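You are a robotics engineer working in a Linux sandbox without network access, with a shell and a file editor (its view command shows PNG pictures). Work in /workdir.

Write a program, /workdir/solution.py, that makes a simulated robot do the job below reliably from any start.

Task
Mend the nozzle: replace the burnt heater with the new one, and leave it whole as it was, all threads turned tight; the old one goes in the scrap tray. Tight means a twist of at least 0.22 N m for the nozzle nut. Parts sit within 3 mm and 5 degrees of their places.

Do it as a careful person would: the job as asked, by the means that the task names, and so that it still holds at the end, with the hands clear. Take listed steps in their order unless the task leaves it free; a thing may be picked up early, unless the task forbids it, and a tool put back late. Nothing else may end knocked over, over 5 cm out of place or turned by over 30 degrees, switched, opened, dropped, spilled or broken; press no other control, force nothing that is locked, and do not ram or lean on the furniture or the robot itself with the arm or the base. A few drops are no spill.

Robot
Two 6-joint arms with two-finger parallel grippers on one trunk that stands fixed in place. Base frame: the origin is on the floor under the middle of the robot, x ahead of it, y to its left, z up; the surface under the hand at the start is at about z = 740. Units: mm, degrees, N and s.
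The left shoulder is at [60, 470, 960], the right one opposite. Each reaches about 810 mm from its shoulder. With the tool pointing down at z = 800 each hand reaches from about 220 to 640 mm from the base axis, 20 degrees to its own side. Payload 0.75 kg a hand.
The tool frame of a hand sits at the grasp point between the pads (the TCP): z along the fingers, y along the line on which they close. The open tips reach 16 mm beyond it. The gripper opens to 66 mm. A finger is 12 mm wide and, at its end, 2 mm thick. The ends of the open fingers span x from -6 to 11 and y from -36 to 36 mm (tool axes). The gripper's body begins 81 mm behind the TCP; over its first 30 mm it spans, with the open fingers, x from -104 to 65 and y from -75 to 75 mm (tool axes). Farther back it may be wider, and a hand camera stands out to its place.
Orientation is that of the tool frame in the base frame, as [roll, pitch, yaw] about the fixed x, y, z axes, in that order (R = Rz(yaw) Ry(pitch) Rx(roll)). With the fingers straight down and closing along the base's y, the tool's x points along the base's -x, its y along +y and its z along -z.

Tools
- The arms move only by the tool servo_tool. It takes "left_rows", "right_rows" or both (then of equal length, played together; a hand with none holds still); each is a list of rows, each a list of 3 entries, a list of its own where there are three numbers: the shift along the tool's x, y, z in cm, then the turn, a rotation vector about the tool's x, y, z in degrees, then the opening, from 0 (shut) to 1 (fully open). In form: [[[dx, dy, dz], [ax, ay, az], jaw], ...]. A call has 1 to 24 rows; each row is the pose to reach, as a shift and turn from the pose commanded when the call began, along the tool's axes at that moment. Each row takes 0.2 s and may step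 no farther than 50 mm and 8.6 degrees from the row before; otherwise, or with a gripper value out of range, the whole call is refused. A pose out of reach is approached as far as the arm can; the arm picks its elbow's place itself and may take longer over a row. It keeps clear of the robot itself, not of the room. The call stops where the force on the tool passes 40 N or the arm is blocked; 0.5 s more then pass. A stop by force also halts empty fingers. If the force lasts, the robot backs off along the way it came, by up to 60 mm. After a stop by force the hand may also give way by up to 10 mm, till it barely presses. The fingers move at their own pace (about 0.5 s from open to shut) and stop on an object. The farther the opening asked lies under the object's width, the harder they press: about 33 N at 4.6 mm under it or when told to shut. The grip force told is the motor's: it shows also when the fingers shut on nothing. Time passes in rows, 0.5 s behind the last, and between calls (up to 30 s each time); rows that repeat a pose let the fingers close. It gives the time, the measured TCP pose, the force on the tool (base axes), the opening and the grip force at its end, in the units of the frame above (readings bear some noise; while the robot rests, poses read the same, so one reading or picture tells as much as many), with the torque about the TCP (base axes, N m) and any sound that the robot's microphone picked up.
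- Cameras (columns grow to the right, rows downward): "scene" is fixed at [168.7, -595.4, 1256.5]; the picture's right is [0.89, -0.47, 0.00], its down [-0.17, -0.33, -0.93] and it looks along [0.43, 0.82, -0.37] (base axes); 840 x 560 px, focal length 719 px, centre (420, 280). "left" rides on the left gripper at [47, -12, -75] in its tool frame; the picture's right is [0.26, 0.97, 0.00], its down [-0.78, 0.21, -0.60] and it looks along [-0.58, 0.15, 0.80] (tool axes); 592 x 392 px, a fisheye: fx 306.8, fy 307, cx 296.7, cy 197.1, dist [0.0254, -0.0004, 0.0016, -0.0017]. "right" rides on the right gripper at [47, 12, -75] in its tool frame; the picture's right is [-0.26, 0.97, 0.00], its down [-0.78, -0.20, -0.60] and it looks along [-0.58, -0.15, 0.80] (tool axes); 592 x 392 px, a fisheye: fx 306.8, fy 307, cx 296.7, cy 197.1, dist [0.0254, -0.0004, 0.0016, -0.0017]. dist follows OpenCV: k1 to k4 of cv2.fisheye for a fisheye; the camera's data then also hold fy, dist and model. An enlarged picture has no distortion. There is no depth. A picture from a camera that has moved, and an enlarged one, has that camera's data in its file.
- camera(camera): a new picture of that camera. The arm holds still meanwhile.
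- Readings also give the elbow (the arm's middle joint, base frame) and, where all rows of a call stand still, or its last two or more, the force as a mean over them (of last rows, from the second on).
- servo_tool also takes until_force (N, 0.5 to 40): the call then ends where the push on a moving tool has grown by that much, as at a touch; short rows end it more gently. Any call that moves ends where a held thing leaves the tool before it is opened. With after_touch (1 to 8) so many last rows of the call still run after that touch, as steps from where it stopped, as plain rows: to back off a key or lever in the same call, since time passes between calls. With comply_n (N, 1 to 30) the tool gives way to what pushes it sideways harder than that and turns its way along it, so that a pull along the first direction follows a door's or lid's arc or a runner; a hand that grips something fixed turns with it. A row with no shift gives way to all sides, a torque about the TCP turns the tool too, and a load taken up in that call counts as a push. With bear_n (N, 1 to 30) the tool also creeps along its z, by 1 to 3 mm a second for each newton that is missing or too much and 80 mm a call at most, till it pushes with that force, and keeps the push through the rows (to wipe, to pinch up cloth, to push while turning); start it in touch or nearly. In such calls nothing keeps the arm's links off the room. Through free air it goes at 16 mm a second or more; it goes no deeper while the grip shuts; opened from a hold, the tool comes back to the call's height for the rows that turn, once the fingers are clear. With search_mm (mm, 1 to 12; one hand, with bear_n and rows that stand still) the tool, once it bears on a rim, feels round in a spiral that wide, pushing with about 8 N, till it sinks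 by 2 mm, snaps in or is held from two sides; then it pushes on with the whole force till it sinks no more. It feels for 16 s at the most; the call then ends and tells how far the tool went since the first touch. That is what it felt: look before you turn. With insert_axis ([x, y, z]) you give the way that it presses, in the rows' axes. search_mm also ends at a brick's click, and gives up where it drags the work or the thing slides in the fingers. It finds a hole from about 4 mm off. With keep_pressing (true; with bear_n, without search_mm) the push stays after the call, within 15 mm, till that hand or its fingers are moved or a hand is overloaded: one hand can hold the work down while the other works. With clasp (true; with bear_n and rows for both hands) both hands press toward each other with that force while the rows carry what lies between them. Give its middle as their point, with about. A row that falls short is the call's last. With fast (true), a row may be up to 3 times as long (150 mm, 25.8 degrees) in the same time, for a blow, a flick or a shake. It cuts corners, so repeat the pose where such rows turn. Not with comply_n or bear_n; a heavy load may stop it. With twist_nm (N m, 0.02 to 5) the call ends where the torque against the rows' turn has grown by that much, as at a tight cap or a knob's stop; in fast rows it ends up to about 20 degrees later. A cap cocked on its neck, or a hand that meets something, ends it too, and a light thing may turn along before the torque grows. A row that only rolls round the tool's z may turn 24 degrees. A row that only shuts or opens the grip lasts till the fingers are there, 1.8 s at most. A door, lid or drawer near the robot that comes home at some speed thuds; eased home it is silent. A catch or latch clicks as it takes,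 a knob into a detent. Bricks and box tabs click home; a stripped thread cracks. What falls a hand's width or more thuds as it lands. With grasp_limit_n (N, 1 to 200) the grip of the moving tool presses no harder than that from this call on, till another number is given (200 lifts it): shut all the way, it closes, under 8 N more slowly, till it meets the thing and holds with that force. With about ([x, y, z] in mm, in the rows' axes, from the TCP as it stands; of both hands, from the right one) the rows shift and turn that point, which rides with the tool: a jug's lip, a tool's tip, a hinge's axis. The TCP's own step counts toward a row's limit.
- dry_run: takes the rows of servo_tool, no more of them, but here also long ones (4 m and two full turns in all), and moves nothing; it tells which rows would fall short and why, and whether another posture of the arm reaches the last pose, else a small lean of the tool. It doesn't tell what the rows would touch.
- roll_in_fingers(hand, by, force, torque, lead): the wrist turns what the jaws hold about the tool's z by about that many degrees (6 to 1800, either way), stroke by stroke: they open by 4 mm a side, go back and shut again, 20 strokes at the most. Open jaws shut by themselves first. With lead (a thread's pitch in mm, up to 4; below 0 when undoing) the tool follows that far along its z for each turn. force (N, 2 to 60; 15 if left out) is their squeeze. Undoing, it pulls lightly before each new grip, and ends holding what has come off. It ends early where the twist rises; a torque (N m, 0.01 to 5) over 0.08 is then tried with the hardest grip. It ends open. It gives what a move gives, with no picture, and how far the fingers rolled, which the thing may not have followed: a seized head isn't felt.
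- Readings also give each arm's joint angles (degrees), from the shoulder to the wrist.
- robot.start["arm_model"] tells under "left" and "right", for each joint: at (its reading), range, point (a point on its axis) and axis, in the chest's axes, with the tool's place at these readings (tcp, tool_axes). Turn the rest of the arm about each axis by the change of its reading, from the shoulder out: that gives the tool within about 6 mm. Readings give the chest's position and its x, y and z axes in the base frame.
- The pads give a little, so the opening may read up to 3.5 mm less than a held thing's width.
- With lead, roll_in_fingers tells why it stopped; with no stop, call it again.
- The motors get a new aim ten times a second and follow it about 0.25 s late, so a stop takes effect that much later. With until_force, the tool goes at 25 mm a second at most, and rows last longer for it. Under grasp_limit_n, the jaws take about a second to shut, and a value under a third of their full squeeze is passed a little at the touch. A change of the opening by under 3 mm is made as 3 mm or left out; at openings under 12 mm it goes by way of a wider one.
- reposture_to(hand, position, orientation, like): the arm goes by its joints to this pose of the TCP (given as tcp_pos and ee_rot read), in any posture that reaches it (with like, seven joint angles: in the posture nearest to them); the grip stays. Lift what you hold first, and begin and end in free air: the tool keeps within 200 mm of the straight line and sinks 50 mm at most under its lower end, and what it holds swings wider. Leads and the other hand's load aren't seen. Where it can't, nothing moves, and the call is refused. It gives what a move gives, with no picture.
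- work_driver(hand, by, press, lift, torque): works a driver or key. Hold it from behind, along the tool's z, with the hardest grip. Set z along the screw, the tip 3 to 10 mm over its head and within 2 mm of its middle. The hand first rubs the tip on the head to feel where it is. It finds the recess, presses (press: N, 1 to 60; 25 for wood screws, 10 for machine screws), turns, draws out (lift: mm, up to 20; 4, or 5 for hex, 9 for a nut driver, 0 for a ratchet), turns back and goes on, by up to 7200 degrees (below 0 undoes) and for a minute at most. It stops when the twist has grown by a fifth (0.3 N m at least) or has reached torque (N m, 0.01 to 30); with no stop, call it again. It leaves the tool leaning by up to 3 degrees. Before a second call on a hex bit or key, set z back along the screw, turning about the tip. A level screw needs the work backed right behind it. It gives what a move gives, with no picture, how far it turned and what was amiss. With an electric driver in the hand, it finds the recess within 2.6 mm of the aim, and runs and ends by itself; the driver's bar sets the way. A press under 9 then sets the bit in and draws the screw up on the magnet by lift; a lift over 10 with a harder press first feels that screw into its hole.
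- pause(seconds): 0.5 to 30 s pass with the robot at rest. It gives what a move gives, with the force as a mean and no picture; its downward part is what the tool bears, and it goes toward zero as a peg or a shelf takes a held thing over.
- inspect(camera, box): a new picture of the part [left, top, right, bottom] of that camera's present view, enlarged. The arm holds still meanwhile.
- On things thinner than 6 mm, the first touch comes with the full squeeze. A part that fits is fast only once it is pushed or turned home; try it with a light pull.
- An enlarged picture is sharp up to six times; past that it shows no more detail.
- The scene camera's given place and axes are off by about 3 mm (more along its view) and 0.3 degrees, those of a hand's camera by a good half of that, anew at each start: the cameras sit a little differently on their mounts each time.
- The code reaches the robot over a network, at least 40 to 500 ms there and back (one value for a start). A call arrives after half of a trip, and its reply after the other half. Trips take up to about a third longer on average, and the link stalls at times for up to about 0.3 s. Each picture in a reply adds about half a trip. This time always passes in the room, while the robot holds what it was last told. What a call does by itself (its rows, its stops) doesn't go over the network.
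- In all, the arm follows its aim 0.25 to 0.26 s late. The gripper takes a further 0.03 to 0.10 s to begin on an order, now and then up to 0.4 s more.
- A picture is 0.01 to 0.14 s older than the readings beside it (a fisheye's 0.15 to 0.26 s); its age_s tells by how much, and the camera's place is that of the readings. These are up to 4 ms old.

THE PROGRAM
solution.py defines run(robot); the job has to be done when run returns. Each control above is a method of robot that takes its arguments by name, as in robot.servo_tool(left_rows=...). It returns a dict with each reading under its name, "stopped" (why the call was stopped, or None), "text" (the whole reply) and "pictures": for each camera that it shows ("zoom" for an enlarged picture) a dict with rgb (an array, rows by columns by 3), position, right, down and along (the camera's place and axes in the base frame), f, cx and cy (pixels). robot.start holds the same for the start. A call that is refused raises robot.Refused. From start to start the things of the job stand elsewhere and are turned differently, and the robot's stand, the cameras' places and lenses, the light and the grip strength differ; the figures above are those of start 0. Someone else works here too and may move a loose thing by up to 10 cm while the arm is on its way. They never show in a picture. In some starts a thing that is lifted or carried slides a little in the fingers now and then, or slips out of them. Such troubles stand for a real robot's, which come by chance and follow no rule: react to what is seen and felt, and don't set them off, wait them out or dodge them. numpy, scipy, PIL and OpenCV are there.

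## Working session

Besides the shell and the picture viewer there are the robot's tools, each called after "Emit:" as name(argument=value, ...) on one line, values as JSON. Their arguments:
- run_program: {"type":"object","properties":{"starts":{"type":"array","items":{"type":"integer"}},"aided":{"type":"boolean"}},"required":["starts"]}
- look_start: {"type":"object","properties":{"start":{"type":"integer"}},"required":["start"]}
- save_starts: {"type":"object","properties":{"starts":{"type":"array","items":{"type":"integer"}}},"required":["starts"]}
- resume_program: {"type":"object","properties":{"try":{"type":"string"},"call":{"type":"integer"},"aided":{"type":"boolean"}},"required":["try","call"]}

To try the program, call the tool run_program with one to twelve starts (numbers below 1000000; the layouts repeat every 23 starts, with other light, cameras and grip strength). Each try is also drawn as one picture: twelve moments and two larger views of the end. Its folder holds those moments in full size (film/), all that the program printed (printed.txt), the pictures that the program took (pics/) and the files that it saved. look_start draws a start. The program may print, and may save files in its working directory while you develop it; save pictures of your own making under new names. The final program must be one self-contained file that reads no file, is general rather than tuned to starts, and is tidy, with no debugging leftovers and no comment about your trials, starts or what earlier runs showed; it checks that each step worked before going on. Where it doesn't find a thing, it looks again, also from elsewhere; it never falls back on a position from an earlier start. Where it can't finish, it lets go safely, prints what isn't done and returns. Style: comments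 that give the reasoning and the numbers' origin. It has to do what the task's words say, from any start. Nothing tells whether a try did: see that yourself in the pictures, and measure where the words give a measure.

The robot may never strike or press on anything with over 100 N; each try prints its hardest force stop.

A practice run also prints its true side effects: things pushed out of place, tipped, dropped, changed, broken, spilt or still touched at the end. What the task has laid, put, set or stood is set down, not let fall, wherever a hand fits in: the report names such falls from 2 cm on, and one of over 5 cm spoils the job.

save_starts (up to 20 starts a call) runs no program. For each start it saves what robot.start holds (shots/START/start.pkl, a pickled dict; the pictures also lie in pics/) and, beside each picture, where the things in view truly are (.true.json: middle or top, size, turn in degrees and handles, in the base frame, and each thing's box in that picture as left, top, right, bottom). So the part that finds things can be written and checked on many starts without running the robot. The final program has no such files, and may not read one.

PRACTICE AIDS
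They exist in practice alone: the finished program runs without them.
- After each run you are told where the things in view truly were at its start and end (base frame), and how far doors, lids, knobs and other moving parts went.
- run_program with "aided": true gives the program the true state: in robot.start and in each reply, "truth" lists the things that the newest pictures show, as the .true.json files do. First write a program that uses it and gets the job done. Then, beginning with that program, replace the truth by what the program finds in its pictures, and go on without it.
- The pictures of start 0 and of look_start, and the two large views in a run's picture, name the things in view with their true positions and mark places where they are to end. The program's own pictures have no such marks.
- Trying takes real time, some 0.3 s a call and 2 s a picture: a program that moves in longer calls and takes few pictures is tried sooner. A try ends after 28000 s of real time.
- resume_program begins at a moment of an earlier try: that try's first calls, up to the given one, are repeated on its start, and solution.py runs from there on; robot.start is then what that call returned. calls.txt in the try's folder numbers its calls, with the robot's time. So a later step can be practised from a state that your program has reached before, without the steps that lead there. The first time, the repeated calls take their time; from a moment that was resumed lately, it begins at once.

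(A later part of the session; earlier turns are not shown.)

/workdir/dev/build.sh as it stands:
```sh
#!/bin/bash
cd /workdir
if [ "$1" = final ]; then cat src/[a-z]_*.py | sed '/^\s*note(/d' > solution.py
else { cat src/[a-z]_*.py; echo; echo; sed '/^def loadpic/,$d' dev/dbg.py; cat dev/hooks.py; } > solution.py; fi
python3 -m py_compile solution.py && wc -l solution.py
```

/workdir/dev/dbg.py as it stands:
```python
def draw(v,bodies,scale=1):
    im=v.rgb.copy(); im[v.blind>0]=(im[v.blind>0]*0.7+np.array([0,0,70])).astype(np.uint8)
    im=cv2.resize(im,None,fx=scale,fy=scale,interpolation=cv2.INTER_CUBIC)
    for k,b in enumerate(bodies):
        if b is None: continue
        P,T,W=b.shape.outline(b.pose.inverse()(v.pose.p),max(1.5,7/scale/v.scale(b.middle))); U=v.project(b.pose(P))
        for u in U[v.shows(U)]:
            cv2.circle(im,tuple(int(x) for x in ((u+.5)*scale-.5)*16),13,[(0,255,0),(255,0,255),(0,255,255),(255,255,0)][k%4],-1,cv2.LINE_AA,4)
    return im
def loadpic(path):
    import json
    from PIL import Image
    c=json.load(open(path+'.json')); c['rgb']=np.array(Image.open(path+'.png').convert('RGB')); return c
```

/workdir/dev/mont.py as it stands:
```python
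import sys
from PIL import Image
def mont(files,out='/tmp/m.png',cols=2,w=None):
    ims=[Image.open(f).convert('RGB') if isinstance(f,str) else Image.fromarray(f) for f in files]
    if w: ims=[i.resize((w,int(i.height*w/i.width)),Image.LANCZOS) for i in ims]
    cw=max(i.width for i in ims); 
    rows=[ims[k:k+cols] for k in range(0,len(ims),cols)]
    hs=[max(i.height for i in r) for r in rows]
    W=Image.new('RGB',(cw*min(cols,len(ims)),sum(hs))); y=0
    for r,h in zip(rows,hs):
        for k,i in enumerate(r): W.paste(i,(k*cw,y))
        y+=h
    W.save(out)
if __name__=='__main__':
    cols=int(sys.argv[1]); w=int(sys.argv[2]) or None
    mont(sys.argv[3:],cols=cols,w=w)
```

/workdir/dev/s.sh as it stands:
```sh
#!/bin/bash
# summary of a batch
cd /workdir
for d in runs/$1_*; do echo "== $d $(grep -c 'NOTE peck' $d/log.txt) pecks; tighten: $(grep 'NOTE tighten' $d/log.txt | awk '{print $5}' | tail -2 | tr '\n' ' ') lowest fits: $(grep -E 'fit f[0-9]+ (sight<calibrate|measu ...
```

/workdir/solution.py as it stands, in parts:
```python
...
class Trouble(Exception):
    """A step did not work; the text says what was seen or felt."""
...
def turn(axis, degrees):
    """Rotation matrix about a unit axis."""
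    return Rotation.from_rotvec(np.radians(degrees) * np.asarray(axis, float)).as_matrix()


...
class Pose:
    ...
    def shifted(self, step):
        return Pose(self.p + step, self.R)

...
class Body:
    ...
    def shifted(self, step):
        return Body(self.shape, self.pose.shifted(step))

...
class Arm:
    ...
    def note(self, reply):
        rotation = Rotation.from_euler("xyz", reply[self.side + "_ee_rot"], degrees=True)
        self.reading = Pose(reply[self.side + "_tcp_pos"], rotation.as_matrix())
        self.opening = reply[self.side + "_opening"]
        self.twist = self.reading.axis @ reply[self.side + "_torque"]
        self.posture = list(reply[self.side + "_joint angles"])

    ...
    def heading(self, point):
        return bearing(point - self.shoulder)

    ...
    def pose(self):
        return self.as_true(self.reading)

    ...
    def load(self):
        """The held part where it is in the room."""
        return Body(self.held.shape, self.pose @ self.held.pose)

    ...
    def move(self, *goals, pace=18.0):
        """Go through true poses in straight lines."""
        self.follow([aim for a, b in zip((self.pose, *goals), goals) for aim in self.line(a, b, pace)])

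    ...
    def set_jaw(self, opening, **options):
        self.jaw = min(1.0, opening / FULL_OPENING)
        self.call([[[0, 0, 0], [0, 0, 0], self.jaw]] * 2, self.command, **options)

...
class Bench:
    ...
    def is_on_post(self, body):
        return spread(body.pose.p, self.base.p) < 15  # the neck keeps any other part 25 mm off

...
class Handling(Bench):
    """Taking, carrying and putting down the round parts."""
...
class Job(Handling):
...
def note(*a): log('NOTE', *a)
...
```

Emit:
run_program(starts=[205,230,231,232,233,234,235,236,237,238,239,240])

```text
start 205: the program ran to its end; ended at 835 s after 325 calls; force stops 0; side effects: none; picture: runs/029_start205/film.png
truly, at the start (base frame, mm): insulating ring middle [490.0, 200.0, 787.0], turned -90.0 degrees; new heater middle [586.0, 155.0, 771.0], turned -157.0 degrees; cover tube middle [490.0, 200.0, 825.0], turned -90.0 degrees; copper tip middle [490.0, 200.0, 877.0], turned -90.0 degrees; nozzle nut middle [490.0, 200.0, 872.0], turned -90.0 degrees; scrap top [560.0, -40.0, 744.0], turned -90.0 degrees; scrap tray middle [560.0, -40.0, 757.0], turned -90.0 degrees
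truly, at the end (base frame, mm): insulating ring middle [490.0, 200.0, 787.0], turned -90.0 degrees; cover tube middle [491.0, 200.0, 825.0], turned -91.0 degrees; copper tip middle [490.0, 200.0, 877.0], turned -90.0 degrees; nozzle nut middle [490.0, 200.0, 872.0], turned -122.0 degrees; burnt heater middle [552.0, -9.0, 775.0], turned -118.0 degrees; scrap top [560.0, -40.0, 744.0], turned -90.0 degrees
Trying again, since the new heater is out of reach.
Done: the heater is replaced and the nut is tight.

start 230: the program ran to its end; ended at 802 s after 329 calls; force stops 0; side effects: none; picture: runs/029_start230/film.png
truly, at the start (base frame, mm): insulating ring middle [490.0, 200.0, 787.0], turned -90.0 degrees; new heater middle [617.0, 241.0, 771.0], turned 145.0 degrees; cover tube middle [490.0, 200.0, 825.0], turned -90.0 degrees; copper tip middle [490.0, 200.0, 877.0], turned -90.0 degrees; nozzle nut middle [490.0, 200.0, 872.0], turned -90.0 degrees; scrap top [560.0, -40.0, 744.0], turned -90.0 degrees; scrap tray middle [560.0, -40.0, 757.0], turned -90.0 degrees
truly, at the end (base frame, mm): insulating ring middle [490.0, 200.0, 787.0], turned -90.0 degrees; cover tube middle [491.0, 200.0, 825.0], turned -124.0 degrees; copper tip middle [490.0, 200.0, 877.0], turned -92.0 degrees; nozzle nut middle [490.0, 200.0, 872.0], turned -137.0 degrees; burnt heater middle [547.0, -10.0, 775.0], turned -116.0 degrees; scrap top [560.0, -40.0, 744.0], turned -90.0 degrees
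Trying again, since the cover tube is not where it was.
Done: the heater is replaced and the nut is tight.

start 231: the program ran to its end; ended at 820 s after 344 calls; force stops 0; side effects: none; picture: runs/029_start231/film.png
truly, at the start (base frame, mm): insulating ring middle [490.0, 100.0, 787.0], turned -90.0 degrees; new heater middle [613.0, 209.0, 771.0], turned 55.0 degrees; cover tube middle [490.0, 100.0, 825.0], turned -90.0 degrees; copper tip middle [490.0, 100.0, 877.0], turned -90.0 degrees; nozzle nut middle [490.0, 100.0, 872.0], turned -90.0 degrees; scrap top [560.0, -140.0, 744.0], turned -90.0 degrees; scrap tray middle [560.0, -140.0, 757.0], turned -90.0 degrees
truly, at the end (base frame, mm): insulating ring middle [490.0, 100.0, 787.0], turned -89.0 degrees; new heater middle [490.0, 101.0, 823.0], turned 34.0 degrees; cover tube middle [490.0, 100.0, 825.0], turned -86.0 degrees; copper tip middle [490.0, 100.0, 877.0], turned -91.0 degrees; nozzle nut middle [490.0, 100.0, 872.0], turned -100.0 degrees; burnt heater middle [562.0, -139.0, 775.0], turned -128.0 degrees; scrap top [561.0, -139.0, 744.0], turned -90.0 degrees; geared core middle [360.0, 480.0, 780.0], turned -81.0 degrees
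Done: the heater is replaced and the nut is tight.

start 232: the program ran to its end; ended at 767 s after 322 calls; force stops 0; side effects: none; picture: runs/029_start232/film.png
truly, at the start (base frame, mm): insulating ring middle [490.0, -100.0, 787.0], turned -90.0 degrees; new heater middle [553.0, 41.0, 771.0], turned 146.0 degrees; cover tube middle [490.0, -100.0, 825.0], turned -90.0 degrees; copper tip middle [490.0, -100.0, 877.0], turned -90.0 degrees; nozzle nut middle [490.0, -100.0, 872.0], turned -90.0 degrees; scrap top [560.0, -340.0, 744.0], turned -90.0 degrees; geared core middle [360.0, 280.0, 780.0], turned -81.0 degrees; scrap tray middle [560.0, -340.0, 757.0], turned -90.0 degrees; tip holder middle [570.0, 270.0, 751.0], turned -90.0 degrees
truly, at the end (base frame, mm): insulating ring middle [490.0, -100.0, 787.0], turned -90.0 degrees; new heater middle [490.0, -100.0, 823.0], turned 114.0 degrees; cover tube middle [490.0, -99.0, 825.0], turned -94.0 degrees; copper tip middle [490.0, -100.0, 877.0], turned -90.0 degrees; nozzle nut middle [490.0, -100.0, 872.0], turned -110.0 degrees; burnt heater middle [564.0, -338.0, 775.0], turned -119.0 degrees; scrap top [561.0, -340.0, 744.0], turned -90.0 degrees; geared core middle [360.0, 280.0, 780.0], turned -81.0 degrees
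Done: the heater is replaced and the nut is tight.

start 233: the program ran to its end; ended at 866 s after 364 calls; force stops 0; side effects: none; picture: runs/029_start233/film.png
truly, at the start (base frame, mm): insulating ring middle [490.0, 100.0, 787.0], turned -90.0 degrees; new heater middle [639.0, 149.0, 771.0], turned 95.0 degrees; cover tube middle [490.0, 100.0, 825.0], turned -90.0 degrees; copper tip middle [490.0, 100.0, 877.0], turned -90.0 degrees; nozzle nut middle [490.0, 100.0, 872.0], turned -90.0 degrees; scrap top [560.0, -140.0, 744.0], turned -90.0 degrees; scrap tray middle [560.0, -140.0, 757.0], turned -90.0 degrees
truly, at the end (base frame, mm): insulating ring middle [490.0, 100.0, 787.0], turned -90.0 degrees; cover tube middle [490.0, 100.0, 825.0], turned -85.0 degrees; copper tip middle [490.0, 100.0, 877.0], turned -90.0 degrees; nozzle nut middle [490.0, 100.0, 872.0], turned -100.0 degrees; burnt heater middle [561.0, -137.0, 775.0], turned -127.0 degrees; scrap top [560.0, -140.0, 744.0], turned -90.0 degrees; geared core middle [360.0, 480.0, 780.0], turned -81.0 degrees
Done: the heater is replaced and the nut is tight.

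start 234: the program ran to its end; ended at 755 s after 336 calls; force stops 0; side effects: none; picture: runs/029_start234/film.png
truly, at the start (base frame, mm): insulating ring middle [490.0, 200.0, 787.0], turned -90.0 degrees; new heater middle [616.0, 153.0, 771.0], turned 48.0 degrees; cover tube middle [490.0, 200.0, 825.0], turned -90.0 degrees; copper tip middle [490.0, 200.0, 877.0], turned -90.0 degrees; nozzle nut middle [490.0, 200.0, 872.0], turned -90.0 degrees; scrap top [560.0, -40.0, 744.0], turned -90.0 degrees; scrap tray middle [560.0, -40.0, 757.0], turned -90.0 degrees; geared core middle [360.0, 580.0, 780.0], turned -81.0 degrees
truly, at the end (base frame, mm): insulating ring middle [490.0, 200.0, 787.0], turned -90.0 degrees; cover tube middle [490.0, 200.0, 825.0], turned -85.0 degrees; copper tip middle [490.0, 200.0, 877.0], turned -92.0 degrees; nozzle nut middle [490.0, 200.0, 872.0], turned -141.0 degrees; burnt heater middle [547.0, -12.0, 775.0], turned -120.0 degrees; scrap top [560.0, -40.0, 744.0], turned -90.0 degrees
Done: the heater is replaced and the nut is tight.

start 235: the program ran to its end; ended at 842 s after 324 calls; force stops 0; side effects: none; picture: runs/029_start235/film.png
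truly, at the start (base frame, mm): insulating ring middle [490.0, 100.0, 787.0], turned -90.0 degrees; new heater middle [456.0, 222.0, 771.0], turned 58.0 degrees; cover tube middle [490.0, 100.0, 825.0], turned -90.0 degrees; copper tip middle [490.0, 100.0, 877.0], turned -90.0 degrees; nozzle nut middle [490.0, 100.0, 872.0], turned -90.0 degrees; scrap top [560.0, -140.0, 744.0], turned -90.0 degrees; geared core middle [360.0, 480.0, 780.0], turned -81.0 degrees; scrap tray middle [560.0, -140.0, 757.0], turned -90.0 degrees; tip holder middle [570.0, 470.0, 751.0], turned -90.0 degrees
truly, at the end (base frame, mm): insulating ring middle [490.0, 100.0, 787.0], turned -90.0 degrees; new heater middle [490.0, 100.0, 823.0], turned 49.0 degrees; cover tube middle [490.0, 99.0, 825.0], turned -87.0 degrees; copper tip middle [490.0, 100.0, 877.0], turned -90.0 degrees; nozzle nut middle [490.0, 100.0, 872.0], turned -100.0 degrees; burnt heater middle [562.0, -139.0, 775.0], turned -130.0 degrees; scrap top [560.0, -140.0, 744.0], turned -90.0 degrees; geared core middle [360.0, 480.0, 780.0], turned -81.0 degrees
Done: the heater is replaced and the nut is tight.

start 236: the program ran to its end; ended at 728 s after 324 calls; force stops 0; side effects: none; picture: runs/029_start236/film.png
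truly, at the start (base frame, mm): insulating ring middle [490.0, 100.0, 787.0], turned -90.0 degrees; new heater middle [499.0, 280.0, 771.0], turned -139.0 degrees; cover tube middle [490.0, 100.0, 825.0], turned -90.0 degrees; copper tip middle [490.0, 100.0, 877.0], turned -90.0 degrees; nozzle nut middle [490.0, 100.0, 872.0], turned -90.0 degrees; scrap top [560.0, -140.0, 744.0], turned -90.0 degrees; scrap tray middle [560.0, -140.0, 757.0], turned -90.0 degrees
truly, at the end (base frame, mm): insulating ring middle [490.0, 100.0, 787.0], turned -89.0 degrees; new heater middle [490.0, 100.0, 823.0], turned -153.0 degrees; cover tube middle [491.0, 100.0, 825.0], turned -87.0 degrees; copper tip middle [490.0, 100.0, 877.0], turned -90.0 degrees; nozzle nut middle [490.0, 100.0, 872.0], turned -103.0 degrees; burnt heater middle [563.0, -137.0, 775.0], turned -128.0 degrees; scrap top [561.0, -140.0, 744.0], turned -90.0 degrees; geared core middle [360.0, 480.0, 780.0], turned -81.0 degrees
Done: the heater is replaced and the nut is tight.

start 237: the program ran to its end; ended at 833 s after 328 calls; force stops 0; side effects: none; picture: runs/029_start237/film.png
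truly, at the start (base frame, mm): insulating ring middle [490.0, -150.0, 787.0], turned -90.0 degrees; new heater middle [529.0, 98.0, 771.0], turned 47.0 degrees; cover tube middle [490.0, -150.0, 825.0], turned -90.0 degrees; copper tip middle [490.0, -150.0, 877.0], turned -90.0 degrees; nozzle nut middle [490.0, -150.0, 872.0], turned -90.0 degrees; scrap top [560.0, -390.0, 744.0], turned -90.0 degrees; geared core middle [360.0, 230.0, 780.0], turned -81.0 degrees
truly, at the end (base frame, mm): insulating ring middle [490.0, -150.0, 787.0], turned -90.0 degrees; new heater middle [490.0, -150.0, 823.0], turned 5.0 degrees; cover tube middle [491.0, -150.0, 825.0], turned -92.0 degrees; copper tip middle [490.0, -150.0, 877.0], turned -90.0 degrees; nozzle nut middle [490.0, -150.0, 872.0], turned -113.0 degrees; burnt heater middle [563.0, -391.0, 775.0], turned -117.0 degrees; scrap top [561.0, -390.0, 744.0], turned -90.0 degrees; geared core middle [360.0, 230.0, 780.0], turned -81.0 degrees
Done: the heater is replaced and the nut is tight.

start 238: the program ran to its end; ended at 811 s after 325 calls; force stops 0; side effects: none; picture: runs/029_start238/film.png
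truly, at the start (base frame, mm): insulating ring middle [490.0, -100.0, 787.0], turned -90.0 degrees; new heater middle [475.0, 111.0, 771.0], turned -154.0 degrees; cover tube middle [490.0, -100.0, 825.0], turned -90.0 degrees; copper tip middle [490.0, -100.0, 877.0], turned -90.0 degrees; nozzle nut middle [490.0, -100.0, 872.0], turned -90.0 degrees; scrap top [560.0, -340.0, 744.0], turned -90.0 degrees; geared core middle [360.0, 280.0, 780.0], turned -81.0 degrees; scrap tray middle [560.0, -340.0, 757.0], turned -90.0 degrees
truly, at the end (base frame, mm): insulating ring middle [490.0, -100.0, 787.0], turned -90.0 degrees; new heater middle [490.0, -100.0, 823.0], turned 99.0 degrees; cover tube middle [490.0, -100.0, 825.0], turned -94.0 degrees; copper tip middle [490.0, -100.0, 877.0], turned -88.0 degrees; nozzle nut middle [490.0, -100.0, 872.0], turned -122.0 degrees; burnt heater middle [566.0, -340.0, 775.0], turned -118.0 degrees; scrap top [560.0, -340.0, 744.0], turned -90.0 degrees; geared core middle [360.0, 280.0, 780.0], turned -81.0 degrees
Done: the heater is replaced and the nut is tight.

start 239: the program ran to its end; ended at 815 s after 327 calls; force stops 0; side effects: none; picture: runs/029_start239/film.png
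truly, at the start (base frame, mm): insulating ring middle [490.0, 100.0, 787.0], turned -90.0 degrees; new heater middle [448.0, 272.0, 771.0], turned 122.0 degrees; cover tube middle [490.0, 100.0, 825.0], turned -90.0 degrees; copper tip middle [490.0, 100.0, 877.0], turned -90.0 degrees; nozzle nut middle [490.0, 100.0, 872.0], turned -90.0 degrees; scrap top [560.0, -140.0, 744.0], turned -90.0 degrees; geared core middle [360.0, 480.0, 780.0], turned -81.0 degrees; scrap tray middle [560.0, -140.0, 757.0], turned -90.0 degrees
truly, at the end (base frame, mm): insulating ring middle [490.0, 100.0, 787.0], turned -90.0 degrees; new heater middle [490.0, 100.0, 823.0], turned 110.0 degrees; cover tube middle [491.0, 100.0, 825.0], turned -87.0 degrees; copper tip middle [490.0, 100.0, 877.0], turned -90.0 degrees; nozzle nut middle [490.0, 100.0, 872.0], turned -100.0 degrees; burnt heater middle [565.0, -140.0, 775.0], turned -129.0 degrees; scrap top [560.0, -139.0, 744.0], turned -90.0 degrees; geared core middle [360.0, 480.0, 780.0], turned -81.0 degrees
Done: the heater is replaced and the nut is tight.

start 240: the program ran to its end; ended at 905 s after 397 calls; force stops 0; side effects: none; picture: runs/029_start240/film.png
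truly, at the start (base frame, mm): insulating ring middle [540.0, 150.0, 787.0], turned -90.0 degrees; new heater middle [447.0, 72.0, 771.0], turned -127.0 degrees; cover tube middle [540.0, 150.0, 825.0], turned -90.0 degrees; copper tip middle [540.0, 150.0, 877.0], turned -90.0 degrees; nozzle nut middle [540.0, 150.0, 872.0], turned -90.0 degrees; scrap top [610.0, -90.0, 744.0], turned -90.0 degrees; geared core middle [410.0, 530.0, 780.0], turned -81.0 degrees; scrap tray middle [610.0, -90.0, 757.0], turned -90.0 degrees
truly, at the end (base frame, mm): insulating ring middle [540.0, 150.0, 787.0], turned -90.0 degrees; new heater middle [540.0, 150.0, 823.0], turned -29.0 degrees; cover tube middle [540.0, 150.0, 825.0], turned -87.0 degrees; copper tip middle [540.0, 150.0, 877.0], turned -90.0 degrees; nozzle nut middle [540.0, 150.0, 872.0], turned -108.0 degrees; burnt heater middle [596.0, -89.0, 775.0], turned -132.0 degrees; scrap top [610.0, -90.0, 744.0], turned -90.0 degrees
Trying again, since the left arm did not get there (stopped in row 7 (left hand): the held thing left the tool; the commanded pose is now the measured one).
Done: the heater is replaced and the nut is tight.
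```

```bash
cd /workdir; grep -n "new heater" runs/029_start205/log.txt | head -30 | cut -c1-190; grep -B12 -A3 "TROUBLE" runs/029_start205/log.txt | cut -c1-150; dev/s.sh 029 | cut -c1-170
```

```text
7:[15s #11] fit f004 sight<search new heater 0.43 [551.58 528.18 755.16] axis [-1.68 57.27] share 1.00
8:[15s #12] fit f005 sight<examine new heater 0.34 [542.15 522.18 759.42] axis [ 4.52 57.07] share 1.00
9:[15s #13] fit f006 sight<search new heater 0.74 [587.03 153.7  740.83] axis [-0.01  0.03] share 1.00
10:[15s #14] fit f007 sight<examine new heater 0.69 [578.9  147.87 744.6 ] axis [-0.29  0.11] share 1.00
11:[15s #15] fit f008 sight<search new heater 0.44 [550.23 528.09 755.16] axis [-0.01 57.3 ] share 1.00
12:[15s #16] fit f009 sight<examine new heater 0.33 [548.21 526.12 756.39] axis [ 1.85 57.25] share 1.00
13:[15s #17] fit f010 sight<search new heater 0.45 [550.66 528.51 755.14] axis [-0.57 57.29] share 1.00
14:[15s #18] fit f011 sight<examine new heater 0.34 [545.79 523.07 757.58] axis [ 1.47 57.27] share 1.00
116:[335s #127] NOTE TROUBLE the new heater is out of reach
118:[339s #130] fit f035 sight<search new heater 0.33 [526.41 593.19 755.32] axis [57.13  4.33] share 1.00
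119:[339s #131] fit f036 sight<examine new heater 0.24 [529.67 587.49 745.87] axis [57.19  2.65] share 1.00
120:[339s #132] fit f037 sight<search new heater 0.52 [594.97 177.08 738.75] axis [ 0.25 -0.08] share 1.00
121:[339s #133] fit f038 sight<examine new heater 0.66 [596.31 179.08 738.14] axis [-0.6  -2.11] share 1.00
123:[350s #135] fit f039 sight<examine new heater 0.63 [595.02 177.47 738.24] axis [-0.59 -2.01] share 1.00
128:[361s #139] NOTE bring new heater left tilt 15.00 from [594.7  176.38 769.22] [-0.01 -0.04  1.  ] to [488.76 198.31 823.  ] [0. 0. 1.]
130:[369s #142] fit f040 sight<examine new heater 0.61 [588.52 162.23 738.31] axis [-0.49 -1.61] share 1.00
132:[373s #144] fit f041 sight<examine new heater 0.65 [588.09 161.29 738.72] axis [-0.38 -1.64] share 1.00
136:[385s #149] fit f042 fit_load<measure_load new heater 0.78 [587.09 159.42 778.51] axis [ 0.44 -1.55] share 0.74
139:[393s #151] fit f043 fit_load<measure_load new heater 0.75 [487.97 199.34 910.06] axis [ 0.28 -0.5 ] share 0.74
146:[408s #156] fit f045 fit_load<measure_load new heater 0.76 [487.08 197.24 874.22] axis [ 0.53 -0.19] share 0.74
155:[426s #162] NOTE peck new heater 131.50 (-0.2, 0) -11.52 [ -1.72   0.83 119.98]
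156:[426s #163] fit f047 fit_load<measure_load new heater 0.75 [486.72 198.81 860.06] axis [ 0.36 -0.1 ] share 0.74
167:[447s #171] NOTE peck new heater 117.00 (-0.2, 0) -11.77 [ -0.3    0.65 105.22]
174:[459s #179] fit f050 find_on_post<thread_on new heater 0.50 [489.33 198.17 792.04] axis [-0.02  0.18] share 1.00
175:[459s #179] NOTE on post new heater 52.04
[298s #112]   held [ 1.19 -0.97 -1.38] axis [-35.23   0.37] was [ 1.17 -1.   -1.41] [-35.24   0.39] opening 29.10
[298s #113] fit f032 sight<examine scrap tray 0.56 [562.41 -38.87 739.85] axis [0.15 0.04] share 0.75
[306s #114]   follow stand<bring 8 at [547.53  -6.   793.58] miss [ 1.48 -0.53  3.99] way [-1  1  1  1 -1 -1] lag [-0.13 -0.74 -0.09  0.07 -0.47 -0.09
[308s #115]   follow press<<genexpr> 5 at [549.23  -7.5  781.38] miss [-0.78 -0.68 -3.81] way [-1  1 -1  1 -1 -1] lag [-0.08 -0.09 -0.76 -0.25 -0.25  
[310s #116]   follow press<<genexpr> 3 at [550.83  -9.4  781.08] miss [-3.26 -0.47 -9.51] way [ 0  1 -1 -1 -1  0] lag [-0.11  0.15 -0.25 -0.13 -0.47 -
[315s #119]   follow let_go<stand 7 at [518.85  20.18 837.68] miss [-0.46  0.04  4.11] way [-1 -1  1  1 -1 -1] lag [-0.01 -3.12  0.12 -0.41  0.1   0.4
[317s #121] fit f033 sight<examine burnt heater 0.68 [549.17  -7.84 741.46] axis [ 0.01 -0.96] share 1.00
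[317s #122] fit f034 sight<examine scrap tray 0.55 [558.9  -41.6  741.25] axis [0.47 0.25] share 0.93
[330s #124]   follow stand_off<chart 29 at [ 308.75  331.75 1040.58] miss [ 0.27  1.11 -0.58] way [ 1 -1  1 -1  1 -1] lag [ 0.32 -1.41 -0.14  0.    0.
[330s #125] chart 3 cells 2606
[335s #126]   follow stand_off<chart 14 at [ 324.13  108.31 1040.48] miss [-0.15 -0.73 -0.48] way [-1  1 -1  1  1  1] lag [-0.26 -0.15 -0.89  0.26  0.
[335s #127] chart 4 cells 2716
[335s #127] NOTE TROUBLE the new heater is out of reach
[339s #128]   follow stand_off<look_down 12 at [ 473.89  223.99 1040.48] miss [-0.58  0.91 -0.48] way [ 1  1 -1  1  1  1] lag [ 0.28 -0.44 -0.5  -0.02
[339s #130] fit f035 sight<search new heater 0.33 [526.41 593.19 755.32] axis [57.13  4.33] share 1.00
[339s #131] fit f036 sight<examine new heater 0.24 [529.67 587.49 745.87] axis [57.19  2.65] share 1.00
== runs/029_start205 6 pecks; tighten: -0.45 -0.50  lowest fits:  heater 0.50  tube 0.55  nozzle 0.62 
[335s #127] NOTE TROUBLE the new heater is out of reach
== runs/029_start230 6 pecks; tighten: -0.46 -0.50  lowest fits:  heater 0.54  tube 0.61  nozzle 0.66 
[412s #167] NOTE TROUBLE the cover tube is not where it was
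== runs/029_start231 6 pecks; tighten: -0.46 -0.48  lowest fits:  heater 0.49  tube 0.57  nozzle 0.60 
== runs/029_start232 6 pecks; tighten: -0.44 -0.53  lowest fits:  heater 0.53  tube 0.59  nozzle 0.65 
== runs/029_start233 6 pecks; tighten: -0.46 -0.52  lowest fits:  heater 0.53  tube 0.60  nozzle 0.62 
== runs/029_start234 6 pecks; tighten: -0.47 -0.47  lowest fits:  heater 0.52  tube 0.57  nozzle 0.62 
== runs/029_start235 6 pecks; tighten: -0.44 -0.50  lowest fits:  heater 0.52  tube 0.57  nozzle 0.62 
== runs/029_start236 6 pecks; tighten: -0.47 -0.50  lowest fits:  heater 0.58  tube 0.60  nozzle 0.61 
== runs/029_start237 6 pecks; tighten: -0.48 -0.47  lowest fits:  heater 0.54  tube 0.59  nozzle 0.65 
== runs/029_start238 6 pecks; tighten: -0.44 -0.50  lowest fits:  heater 0.52  tube 0.60  nozzle 0.63 
== runs/029_start239 6 pecks; tighten: -0.48 -0.51  lowest fits:  heater 0.53  tube 0.61  nozzle 0.62 
== runs/029_start240 6 pecks; tighten: -0.44 -0.50  lowest fits:  heater 0.52  nozzle 0.57  tube 0.59 
[408s #170] STOPPED stopped in row 7 (left hand): the held thing left the tool; the commanded pose is now the measured one ['left_
```

```bash
cd /workdir; cat > dev/e16.py <<'EOF'


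# each part is dropped once just over the tip
_C = dict(rng=None, done=set())
_take = Handling.take
def take(self, body, grip, line):
    if _C['rng'] is None: _C['rng'] = np.random.default_rng(int(np.asarray(self.robot.start['pictures']['scene']['rgb']).astype(np.int64).sum()))
    rng = _C['rng']; _take(self, body, grip, line)
    if self.is_on_post(body) and body.shape not in _C['done']:
        _C['done'].add(body.shape); arm = self.arm
        off = rng.uniform(6, 16) * turn(Z, arm.heading(self.base.p) + 180 + rng.uniform(-70, 70)) @ X
        arm.move(arm.pose.shifted(off + rng.uniform(-4, 8) * Z), pace=8)
        note('INJECT drop', body.shape.name, arm.load().pose.p - self.base.p)
        arm.set_jaw(2 * body.shape.radius + 12); arm.set_jaw(0)
        raise Trouble('injected')
Handling.take = take
_steps = Job.steps
Job.steps = lambda self: _steps(self)[:5]
EOF
dev/build.sh; cat dev/e16.py >> solution.py
```

```text
1929 solution.py
```

Emit:
run_program(starts=[241,242,243,244,245,246,247,248,249,250,251,252], aided=true)

```text
start 241: the program ran to its end; ended at 805 s after 302 calls; force stops 0; side effects: none; picture: runs/030_start241/film.png
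truly, at the start (base frame, mm): insulating ring middle [490.0, 100.0, 787.0], turned -90.0 degrees; new heater middle [422.0, 222.0, 771.0], turned -153.0 degrees; cover tube middle [490.0, 100.0, 825.0], turned -90.0 degrees; copper tip middle [490.0, 100.0, 877.0], turned -90.0 degrees; nozzle nut middle [490.0, 100.0, 872.0], turned -90.0 degrees; scrap top [560.0, -140.0, 744.0], turned -90.0 degrees; geared core middle [360.0, 480.0, 780.0], turned -81.0 degrees; scrap tray middle [560.0, -140.0, 757.0], turned -90.0 degrees
truly, at the end (base frame, mm): insulating ring middle [490.0, 100.0, 787.0], turned -90.0 degrees; new heater middle [422.0, 222.0, 771.0], turned -153.0 degrees; cover tube middle [357.0, 76.0, 773.0], turned -45.0 degrees; copper tip middle [490.0, 100.0, 877.0], turned -34.0 degrees; nozzle nut middle [336.0, 180.0, 753.0], turned -92.0 degrees; burnt heater middle [569.0, -138.0, 775.0], turned -154.0 degrees; scrap top [561.0, -139.0, 744.0], turned -90.0 degrees; geared core middle [360.0, 480.0, 780.0], turned -81.0 degrees
Trying again, since injected.
Trying again, since injected.
Trying again, since injected.
Done: the heater is replaced and the nut is tight.

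start 242: the program ran to its end; ended at 2196 s after 867 calls; force stops 0; side effects: none; picture: runs/030_start242/film.png
truly, at the start (base frame, mm): insulating ring middle [490.0, 200.0, 787.0], turned -90.0 degrees; new heater middle [588.0, 108.0, 771.0], turned -102.0 degrees; cover tube middle [490.0, 200.0, 825.0], turned -90.0 degrees; copper tip middle [490.0, 200.0, 877.0], turned -90.0 degrees; nozzle nut middle [490.0, 200.0, 872.0], turned -90.0 degrees; scrap top [560.0, -40.0, 744.0], turned -90.0 degrees; geared core middle [360.0, 580.0, 780.0], turned -81.0 degrees; scrap tray middle [560.0, -40.0, 757.0], turned -90.0 degrees; tip holder middle [570.0, 570.0, 751.0], turned -90.0 degrees
truly, at the end (base frame, mm): insulating ring middle [490.0, 200.0, 787.0], turned -97.0 degrees; new heater middle [588.0, 108.0, 771.0], turned -102.0 degrees; cover tube middle [359.0, 312.0, 773.0], turned -91.0 degrees; copper tip middle [490.0, 200.0, 877.0], turned -86.0 degrees; nozzle nut middle [379.0, 200.0, 753.0], turned -48.0 degrees; burnt heater middle [548.0, -70.0, 775.0], turned -113.0 degrees; scrap top [560.0, -40.0, 744.0], turned -90.0 degrees
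Trying again, since injected.
Trying again, since the nozzle nut is out of reach.
Trying again, since injected.
Trying again, since the cover tube does not show in the fingers as it should.
Trying again, since injected.
Trying again, since the burnt heater is out of reach.
Done: the heater is replaced and the nut is tight.

start 243: the program ran to its end; ended at 898 s after 314 calls; force stops 0; side effects: none; picture: runs/030_start243/film.png
truly, at the start (base frame, mm): insulating ring middle [490.0, 100.0, 787.0], turned -90.0 degrees; new heater middle [638.0, 84.0, 771.0], turned 33.0 degrees; cover tube middle [490.0, 100.0, 825.0], turned -90.0 degrees; copper tip middle [490.0, 100.0, 877.0], turned -90.0 degrees; nozzle nut middle [490.0, 100.0, 872.0], turned -90.0 degrees; scrap top [560.0, -140.0, 744.0], turned -90.0 degrees; scrap tray middle [560.0, -140.0, 757.0], turned -90.0 degrees; geared core middle [360.0, 480.0, 780.0], turned -81.0 degrees
truly, at the end (base frame, mm): insulating ring middle [490.0, 100.0, 787.0], turned -90.0 degrees; new heater middle [638.0, 84.0, 771.0], turned 33.0 degrees; cover tube middle [329.0, 121.0, 773.0], turned -97.0 degrees; copper tip middle [490.0, 100.0, 877.0], turned -88.0 degrees; nozzle nut middle [378.0, 196.0, 753.0], turned -84.0 degrees; burnt heater middle [563.0, -140.0, 775.0], turned 114.0 degrees; scrap top [560.0, -140.0, 744.0], turned -90.0 degrees; geared core middle [360.0, 480.0, 780.0], turned -81.0 degrees
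Trying again, since injected.
Trying again, since injected.
Trying again, since injected.
Trying again, since the fingers closed to 22 mm and missed the burnt heater.
Done: the heater is replaced and the nut is tight.

start 244: the program ran to its end; ended at 713 s after 277 calls; force stops 0; side effects: none; picture: runs/030_start244/film.png
truly, at the start (base frame, mm): insulating ring middle [490.0, 100.0, 787.0], turned -90.0 degrees; new heater middle [322.0, 102.0, 771.0], turned -42.0 degrees; cover tube middle [490.0, 100.0, 825.0], turned -90.0 degrees; copper tip middle [490.0, 100.0, 877.0], turned -90.0 degrees; nozzle nut middle [490.0, 100.0, 872.0], turned -90.0 degrees; scrap top [560.0, -140.0, 744.0], turned -90.0 degrees; scrap tray middle [560.0, -140.0, 757.0], turned -90.0 degrees
truly, at the end (base frame, mm): insulating ring middle [490.0, 100.0, 787.0], turned -90.0 degrees; new heater middle [322.0, 102.0, 771.0], turned -42.0 degrees; cover tube middle [490.0, 100.0, 825.0], turned -90.0 degrees; copper tip middle [490.0, 100.0, 877.0], turned -90.0 degrees; burnt heater middle [490.0, 100.0, 823.0], turned -90.0 degrees; scrap top [560.0, -140.0, 744.0], turned -90.0 degrees; geared core middle [360.0, 480.0, 780.0], turned -81.0 degrees
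Trying again, since injected.
Stopped, since the nozzle nut was not found. Not done: take the nut off; take the cover off; put the burnt heater in the tray.

start 245: the program ran to its end; ended at 2917 s after 989 calls; force stops 1, the hardest at 45 N; side effects: none; picture: runs/030_start245/film.png
truly, at the start (base frame, mm): insulating ring middle [490.0, 100.0, 787.0], turned -90.0 degrees; new heater middle [392.0, 104.0, 771.0], turned 141.0 degrees; cover tube middle [490.0, 100.0, 825.0], turned -90.0 degrees; copper tip middle [490.0, 100.0, 877.0], turned -90.0 degrees; nozzle nut middle [490.0, 100.0, 872.0], turned -90.0 degrees; scrap top [560.0, -140.0, 744.0], turned -90.0 degrees; geared core middle [360.0, 480.0, 780.0], turned -81.0 degrees; tip holder middle [570.0, 470.0, 751.0], turned -90.0 degrees; scrap tray middle [560.0, -140.0, 757.0], turned -90.0 degrees
truly, at the end (base frame, mm): insulating ring middle [490.0, 100.0, 787.0], turned -90.0 degrees; new heater middle [384.0, 105.0, 771.0], turned 141.0 degrees; cover tube middle [353.0, 199.0, 773.0], turned -116.0 degrees; copper tip middle [490.0, 100.0, 877.0], turned -78.0 degrees; nozzle nut middle [417.0, 114.0, 753.0], turned -28.0 degrees; burnt heater middle [562.0, -140.0, 775.0], turned -146.0 degrees; scrap top [560.0, -140.0, 744.0], turned -90.0 degrees; geared core middle [360.0, 480.0, 780.0], turned -81.0 degrees
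Trying again, since injected.
Trying again, since the nozzle nut is not where it was.
Trying again, since the nozzle nut is not where it was.
Trying again, since the nozzle nut is not where it was.
Trying again, since the nozzle nut is not where it was.
Trying again, since the nozzle nut is not where it was.
Trying again, since the nozzle nut is not where it was.
Trying again, since the nozzle nut is not where it was.
Trying again, since the nozzle nut is not where it was.
Trying again, since the left arm did not get there (stopped in row 15 (left hand): the force on the tool passed its limit at 45 N (the readings are from after the stop); the commanded pose is now the measured one).
Trying again, since the nozzle nut is not where it was.
Trying again, since the nozzle nut is not where it was.
Trying again, since the nozzle nut is not where it was.
Trying again, since injected.
Trying again, since injected.
Done: the heater is replaced and the nut is tight.

start 246: the program ran to its end; ended at 1140 s after 438 calls; force stops 1, the hardest at 40 N; side effects: none; picture: runs/030_start246/film.png
truly, at the start (base frame, mm): insulating ring middle [490.0, 200.0, 787.0], turned -90.0 degrees; new heater middle [575.0, 250.0, 771.0], turned -12.0 degrees; cover tube middle [490.0, 200.0, 825.0], turned -90.0 degrees; copper tip middle [490.0, 200.0, 877.0], turned -90.0 degrees; nozzle nut middle [490.0, 200.0, 872.0], turned -90.0 degrees; scrap top [560.0, -40.0, 744.0], turned -90.0 degrees; scrap tray middle [560.0, -40.0, 757.0], turned -90.0 degrees
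truly, at the end (base frame, mm): insulating ring middle [490.0, 200.0, 787.0], turned -90.0 degrees; new heater middle [575.0, 250.0, 771.0], turned -12.0 degrees; cover tube middle [460.0, 350.0, 773.0], turned -62.0 degrees; copper tip middle [490.0, 200.0, 877.0], turned -92.0 degrees; nozzle nut middle [361.0, 203.0, 753.0], turned 31.0 degrees; burnt heater middle [566.0, -42.0, 775.0], turned -122.0 degrees; scrap top [560.0, -40.0, 744.0], turned -90.0 degrees
Trying again, since injected.
Trying again, since the nozzle nut does not come up.
Trying again, since the nozzle nut does not come up.
Trying again, since injected.
Trying again, since injected.
Done: the heater is replaced and the nut is tight.

start 247: the program ran to its end; ended at 1172 s after 458 calls; force stops 0; side effects: none; picture: runs/030_start247/film.png
truly, at the start (base frame, mm): insulating ring middle [490.0, -100.0, 787.0], turned -90.0 degrees; new heater middle [617.0, 81.0, 771.0], turned 119.0 degrees; cover tube middle [490.0, -100.0, 825.0], turned -90.0 degrees; copper tip middle [490.0, -100.0, 877.0], turned -90.0 degrees; nozzle nut middle [490.0, -100.0, 872.0], turned -90.0 degrees; scrap top [560.0, -340.0, 744.0], turned -90.0 degrees; geared core middle [360.0, 280.0, 780.0], turned -81.0 degrees
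truly, at the end (base frame, mm): insulating ring middle [490.0, -100.0, 787.0], turned -90.0 degrees; new heater middle [617.0, 81.0, 771.0], turned 119.0 degrees; cover tube middle [467.0, -106.0, 893.0], turned -75.0 degrees; copper tip middle [489.0, -100.0, 878.0], turned -87.0 degrees; nozzle nut middle [427.0, -233.0, 753.0], turned 0.0 degrees; burnt heater middle [490.0, -100.0, 823.0], turned -91.0 degrees; scrap top [567.0, -382.0, 744.0], turned -81.0 degrees; geared core middle [360.0, 280.0, 780.0], turned -81.0 degrees
Trying again, since injected.
Trying again, since the nozzle nut is not where it was.
Trying again, since the nozzle nut lies another way round.
Trying again, since injected.
Stopped, since the cover tube was not found. Not done: take the cover off; put the burnt heater in the tray.

start 248: the program ran to its end; ended at 1221 s after 507 calls; force stops 0; side effects: hn cover on the floor; picture: runs/030_start248/film.png
truly, at the start (base frame, mm): insulating ring middle [490.0, 200.0, 787.0], turned -90.0 degrees; new heater middle [602.0, 165.0, 771.0], turned 176.0 degrees; cover tube middle [490.0, 200.0, 825.0], turned -90.0 degrees; copper tip middle [490.0, 200.0, 877.0], turned -90.0 degrees; nozzle nut middle [490.0, 200.0, 872.0], turned -90.0 degrees; scrap top [560.0, -40.0, 744.0], turned -90.0 degrees; scrap tray middle [560.0, -40.0, 757.0], turned -90.0 degrees
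truly, at the end (base frame, mm): insulating ring middle [490.0, 200.0, 787.0], turned -90.0 degrees; new heater middle [602.0, 165.0, 771.0], turned 176.0 degrees; copper tip middle [490.0, 200.0, 877.0], turned -89.0 degrees; nozzle nut middle [384.0, 508.0, 753.0], turned -180.0 degrees; burnt heater middle [490.0, 200.0, 823.0], turned -90.0 degrees; scrap top [560.0, -40.0, 744.0], turned -90.0 degrees
Trying again, since injected.
Trying again, since injected.
Trying again, since the fingers closed to 0 mm and missed the cover tube.
Stopped, since the cover tube was not found. Not done: take the cover off; put the burnt heater in the tray.

start 249: the program ran to its end; ended at 648 s after 261 calls; force stops 0; side effects: none; picture: runs/030_start249/film.png
truly, at the start (base frame, mm): insulating ring middle [490.0, 200.0, 787.0], turned -90.0 degrees; new heater middle [587.0, 114.0, 771.0], turned 99.0 degrees; cover tube middle [490.0, 200.0, 825.0], turned -90.0 degrees; copper tip middle [490.0, 200.0, 877.0], turned -90.0 degrees; nozzle nut middle [490.0, 200.0, 872.0], turned -90.0 degrees; scrap top [560.0, -40.0, 744.0], turned -90.0 degrees; scrap tray middle [560.0, -40.0, 757.0], turned -90.0 degrees
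truly, at the end (base frame, mm): insulating ring middle [490.0, 200.0, 787.0], turned -90.0 degrees; new heater middle [587.0, 114.0, 771.0], turned 99.0 degrees; cover tube middle [490.0, 200.0, 825.0], turned -90.0 degrees; copper tip middle [490.0, 200.0, 877.0], turned -92.0 degrees; nozzle nut middle [169.0, 268.0, 753.0], turned -28.0 degrees; burnt heater middle [490.0, 200.0, 823.0], turned -90.0 degrees; scrap top [560.0, -40.0, 744.0], turned -90.0 degrees
Trying again, since the left arm did not get there (stopped in row 5 (left hand): the held thing left the tool; the commanded pose is now the measured one).
Trying again, since injected.
Stopped, since the nozzle nut was not found. Not done: take the nut off; take the cover off; put the burnt heater in the tray.

start 250: the program ran to its end; ended at 3811 s after 1511 calls; force stops 1, the hardest at 42 N; side effects: hn heater old was dropped, not set down; picture: runs/030_start250/film.png
truly, at the start (base frame, mm): insulating ring middle [540.0, 150.0, 787.0], turned -90.0 degrees; new heater middle [453.0, 108.0, 771.0], turned 4.0 degrees; cover tube middle [540.0, 150.0, 825.0], turned -90.0 degrees; copper tip middle [540.0, 150.0, 877.0], turned -90.0 degrees; nozzle nut middle [540.0, 150.0, 872.0], turned -90.0 degrees; scrap top [610.0, -90.0, 744.0], turned -90.0 degrees; geared core middle [410.0, 530.0, 780.0], turned -81.0 degrees; scrap tray middle [610.0, -90.0, 757.0], turned -90.0 degrees
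truly, at the end (base frame, mm): insulating ring middle [540.0, 150.0, 787.0], turned -76.0 degrees; new heater middle [453.0, 108.0, 771.0], turned 4.0 degrees; cover tube middle [434.0, 24.0, 773.0], turned -51.0 degrees; copper tip middle [540.0, 150.0, 877.0], turned -67.0 degrees; nozzle nut middle [413.0, 232.0, 753.0], turned -109.0 degrees; burnt heater middle [766.0, 292.0, 755.0], turned 171.0 degrees; scrap top [610.0, -90.0, 744.0], turned -90.0 degrees
Trying again, since injected.
Trying again, since injected.
Trying again, since injected.
Trying again, since the burnt heater is out of reach.
Trying again, since the burnt heater is out of reach.
Trying again, since the burnt heater is out of reach.
Trying again, since the burnt heater is out of reach.
Trying again, since the burnt heater is out of reach.
Trying again, since the burnt heater is out of reach.
Trying again, since the burnt heater is out of reach.
Trying again, since the burnt heater is out of reach.
Trying again, since the burnt heater is out of reach.
Trying again, since the left arm did not get there (stopped in row 12 (left hand): the force on the tool passed its limit at 42 N (the readings are from after the stop); the commanded pose is now the measured one).
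Trying again, since the burnt heater is out of reach.
Trying again, since the fingers closed to 0 mm and missed the burnt heater.
Trying again, since the burnt heater is out of reach.
Trying again, since the burnt heater is out of reach.
Trying again, since the burnt heater is out of reach.
Trying again, since the burnt heater is out of reach.
Trying again, since the burnt heater is out of reach.
Trying again, since the burnt heater is out of reach.
Trying again, since the burnt heater is out of reach.
Stopped, since the burnt heater could not be brought to its place. Not done: put the burnt heater in the tray.

start 251: the program ran to its end; ended at 1366 s after 506 calls; force stops 1, the hardest at 48 N; side effects: none; picture: runs/030_start251/film.png
truly, at the start (base frame, mm): insulating ring middle [490.0, 200.0, 787.0], turned -90.0 degrees; new heater middle [587.0, 155.0, 771.0], turned -157.0 degrees; cover tube middle [490.0, 200.0, 825.0], turned -90.0 degrees; copper tip middle [490.0, 200.0, 877.0], turned -90.0 degrees; nozzle nut middle [490.0, 200.0, 872.0], turned -90.0 degrees; scrap top [560.0, -40.0, 744.0], turned -90.0 degrees; scrap tray middle [560.0, -40.0, 757.0], turned -90.0 degrees; geared core middle [360.0, 580.0, 780.0], turned -81.0 degrees
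truly, at the end (base frame, mm): insulating ring middle [490.0, 200.0, 787.0], turned -91.0 degrees; new heater middle [587.0, 155.0, 771.0], turned -157.0 degrees; cover tube middle [441.0, 357.0, 773.0], turned -64.0 degrees; copper tip middle [490.0, 200.0, 877.0], turned -90.0 degrees; nozzle nut middle [362.0, 225.0, 753.0], turned -134.0 degrees; burnt heater middle [544.0, -41.0, 775.0], turned -21.0 degrees; scrap top [560.0, -40.0, 744.0], turned -90.0 degrees
Trying again, since the fingers closed to 37 mm, not on the nut.
Trying again, since injected.
Trying again, since the fingers closed to 40 mm and missed the nozzle nut.
Trying again, since injected.
Trying again, since the fingers are 27 mm apart and don't hold the burnt heater.
Trying again, since injected.
Done: the heater is replaced and the nut is tight.

start 252: the program ran to its end; ended at 1627 s after 633 calls; force stops 0; side effects: none; picture: runs/030_start252/film.png
truly, at the start (base frame, mm): insulating ring middle [490.0, 100.0, 787.0], turned -90.0 degrees; new heater middle [408.0, 94.0, 771.0], turned 12.0 degrees; cover tube middle [490.0, 100.0, 825.0], turned -90.0 degrees; copper tip middle [490.0, 100.0, 877.0], turned -90.0 degrees; nozzle nut middle [490.0, 100.0, 872.0], turned -90.0 degrees; scrap top [560.0, -140.0, 744.0], turned -90.0 degrees; scrap tray middle [560.0, -140.0, 757.0], turned -90.0 degrees
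truly, at the end (base frame, mm): insulating ring middle [490.0, 100.0, 787.0], turned -90.0 degrees; new heater middle [408.0, 94.0, 771.0], turned 11.0 degrees; cover tube middle [306.0, 152.0, 773.0], turned -87.0 degrees; copper tip middle [490.0, 100.0, 877.0], turned -91.0 degrees; nozzle nut middle [376.0, 205.0, 753.0], turned -81.0 degrees; burnt heater middle [561.0, -137.0, 775.0], turned 80.0 degrees; scrap top [561.0, -139.0, 744.0], turned -90.0 degrees; geared core middle [360.0, 480.0, 780.0], turned -81.0 degrees
Trying again, since injected.
Trying again, since injected.
Trying again, since injected.
Done: the heater is replaced and the nut is tight.
```

```bash
cd /workdir; for n in 244 247 248 249; do echo == $n; grep "NOTE\|STOPPED" runs/030_start$n/log.txt | grep -v "peck\|stroke\|tighten\|NOTE grip" | cut -c1-180; done; python3 - <<'EOF'
import sys,glob; sys.path.insert(0,'dev')
from mont import mont
from PIL import Image
import numpy as np
ims=[np.array(Image.open(f'runs/030_start{n}/film.png').convert('RGB').crop((0,600,1280,1000))) for n in (244,247,249,250)]
mont(ims,cols=1,w=1100)
EOF
```

```text
== 244
[48s #18] NOTE on post nozzle nut 119.06
[145s #63] NOTE on post nozzle nut 125.04
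[158s #65] NOTE bring nozzle nut left tilt 15.00 from [494.71  93.02 877.54] [0. 0. 1.] to [381.4  191.31 752.5 ] [0. 0. 1.]
[181s #74] NOTE INJECT drop nozzle nut [ -9.46  12.39 160.34]
[183s #76] NOTE TROUBLE injected
[191s #83] NOTE on post nozzle nut None
[702s #276] NOTE askew nozzle nut 0.25
== 247
[56s #19] NOTE on post nozzle nut 118.99
[169s #72] NOTE on post nozzle nut 124.78
[179s #74] NOTE bring nozzle nut right tilt 15.00 from [ 493.99 -106.16  877.28] [0. 0. 1.] to [ 379.06 -202.54  752.5 ] [0. 0. 1.]
[201s #82] NOTE INJECT drop nozzle nut [ -0.55 -12.67 156.  ]
[203s #84] NOTE TROUBLE injected
[212s #91] NOTE on post nozzle nut None
[324s #133] NOTE bring nozzle nut right tilt 90.00 from [ 496.88 -291.29  764.32] [-0.05  1.   -0.02] to [ 379.06 -202.54  757.05] [-0.5   0.87  0.  ]
[336s #136] NOTE TROUBLE the nozzle nut is not where it was
[347s #140] NOTE on post nozzle nut None
[440s #176] NOTE bring nozzle nut right tilt 90.00 from [ 496.65 -289.57  762.64] [-0.08  1.    0.05] to [ 379.06 -202.54  757.05] [-0.5   0.87  0.  ]
[452s #179] NOTE TROUBLE the nozzle nut lies another way round
[495s #198] NOTE bring nozzle nut right tilt 90.00 from [ 499.36 -291.76  762.19] [ 0.05 -1.   -0.02] to [ 379.06 -202.54  757.05] [-0.5   0.87  0.  ]
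[608s #239] NOTE bring nozzle nut right tilt 42.00 from [ 380.34 -199.07  758.56] [-0.51  0.86 -0.  ] to [ 429.06 -252.54  752.5 ] [0. 0. 1.]
[686s #265] NOTE bring cover tube right tilt 15.00 from [ 493.99 -106.16  825.5 ] [0. 0. 1.] to [ 354.06 -202.54  773.5 ] [0. 0. 1.]
[710s #274] NOTE INJECT drop cover tube [-14.28  -1.35 162.4 ]
[713s #276] NOTE TROUBLE injected
[722s #283] NOTE on post cover tube None
[1162s #457] NOTE askew cover tube 0.29
== 248
[64s #26] NOTE on post nozzle nut 119.46
[167s #74] NOTE on post nozzle nut 125.08
[177s #76] NOTE bring nozzle nut left tilt 15.00 from [492.98 199.51 877.58] [0. 0. 1.] to [365.75 228.96 752.5 ] [0. 0. 1.]
[198s #84] NOTE INJECT drop nozzle nut [ -6.55  12.82 163.47]
[200s #86] NOTE TROUBLE injected
[208s #93] NOTE on post nozzle nut None
[256s #111] NOTE bring cover tube left tilt 15.00 from [492.98 199.51 825.5 ] [0. 0. 1.] to [365.75 228.96 773.5 ] [0. 0. 1.]
[278s #119] NOTE INJECT drop cover tube [ -7.05   8.45 158.46]
[280s #121] NOTE TROUBLE injected
[288s #128] NOTE on post cover tube None
[731s #304] NOTE askew cover tube 0.51
[764s #318] NOTE bring cover tube left tilt 42.00 from [472.97 179.73 898.81] [-0.43 -0.88  0.18] to [365.75 228.96 773.5 ] [0. 0. 1.]
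[786s #323] NOTE TROUBLE the fingers closed to 0 mm and missed the cover tube
[801s #331] NOTE on post cover tube None
[1211s #506] NOTE askew cover tube 0.53
== 249
[64s #24] NOTE on post nozzle nut 119.57
[157s #64] NOTE on post nozzle nut 124.45
[168s #66] NOTE bring nozzle nut left tilt 15.00 from [488.07 196.62 876.95] [0. 0. 1.] to [361.68 202.4  752.5 ] [0. 0. 1.]
[185s #72] STOPPED stopped in row 5 (left hand): the held thing left the tool; the commanded pose is now the measured one ['left_ft_force: [-1.1, 0.3, -2.1]', 'left_opening: 0.0', 
[185s #72] NOTE TROUBLE the left arm did not get there (stopped in row 5 (left hand): the held thing left the tool; the commanded pose is now the measured one)
[195s #80] NOTE on post nozzle nut 125.51
[205s #82] NOTE bring nozzle nut left tilt 15.00 from [488.07 196.62 878.01] [0. 0. 1.] to [361.68 202.4  752.5 ] [0. 0. 1.]
[234s #94] NOTE INJECT drop nozzle nut [-14.31  -0.54 172.94]
[237s #96] NOTE TROUBLE injected
[246s #103] NOTE on post nozzle nut None
[636s #260] NOTE askew nozzle nut 0.34
```

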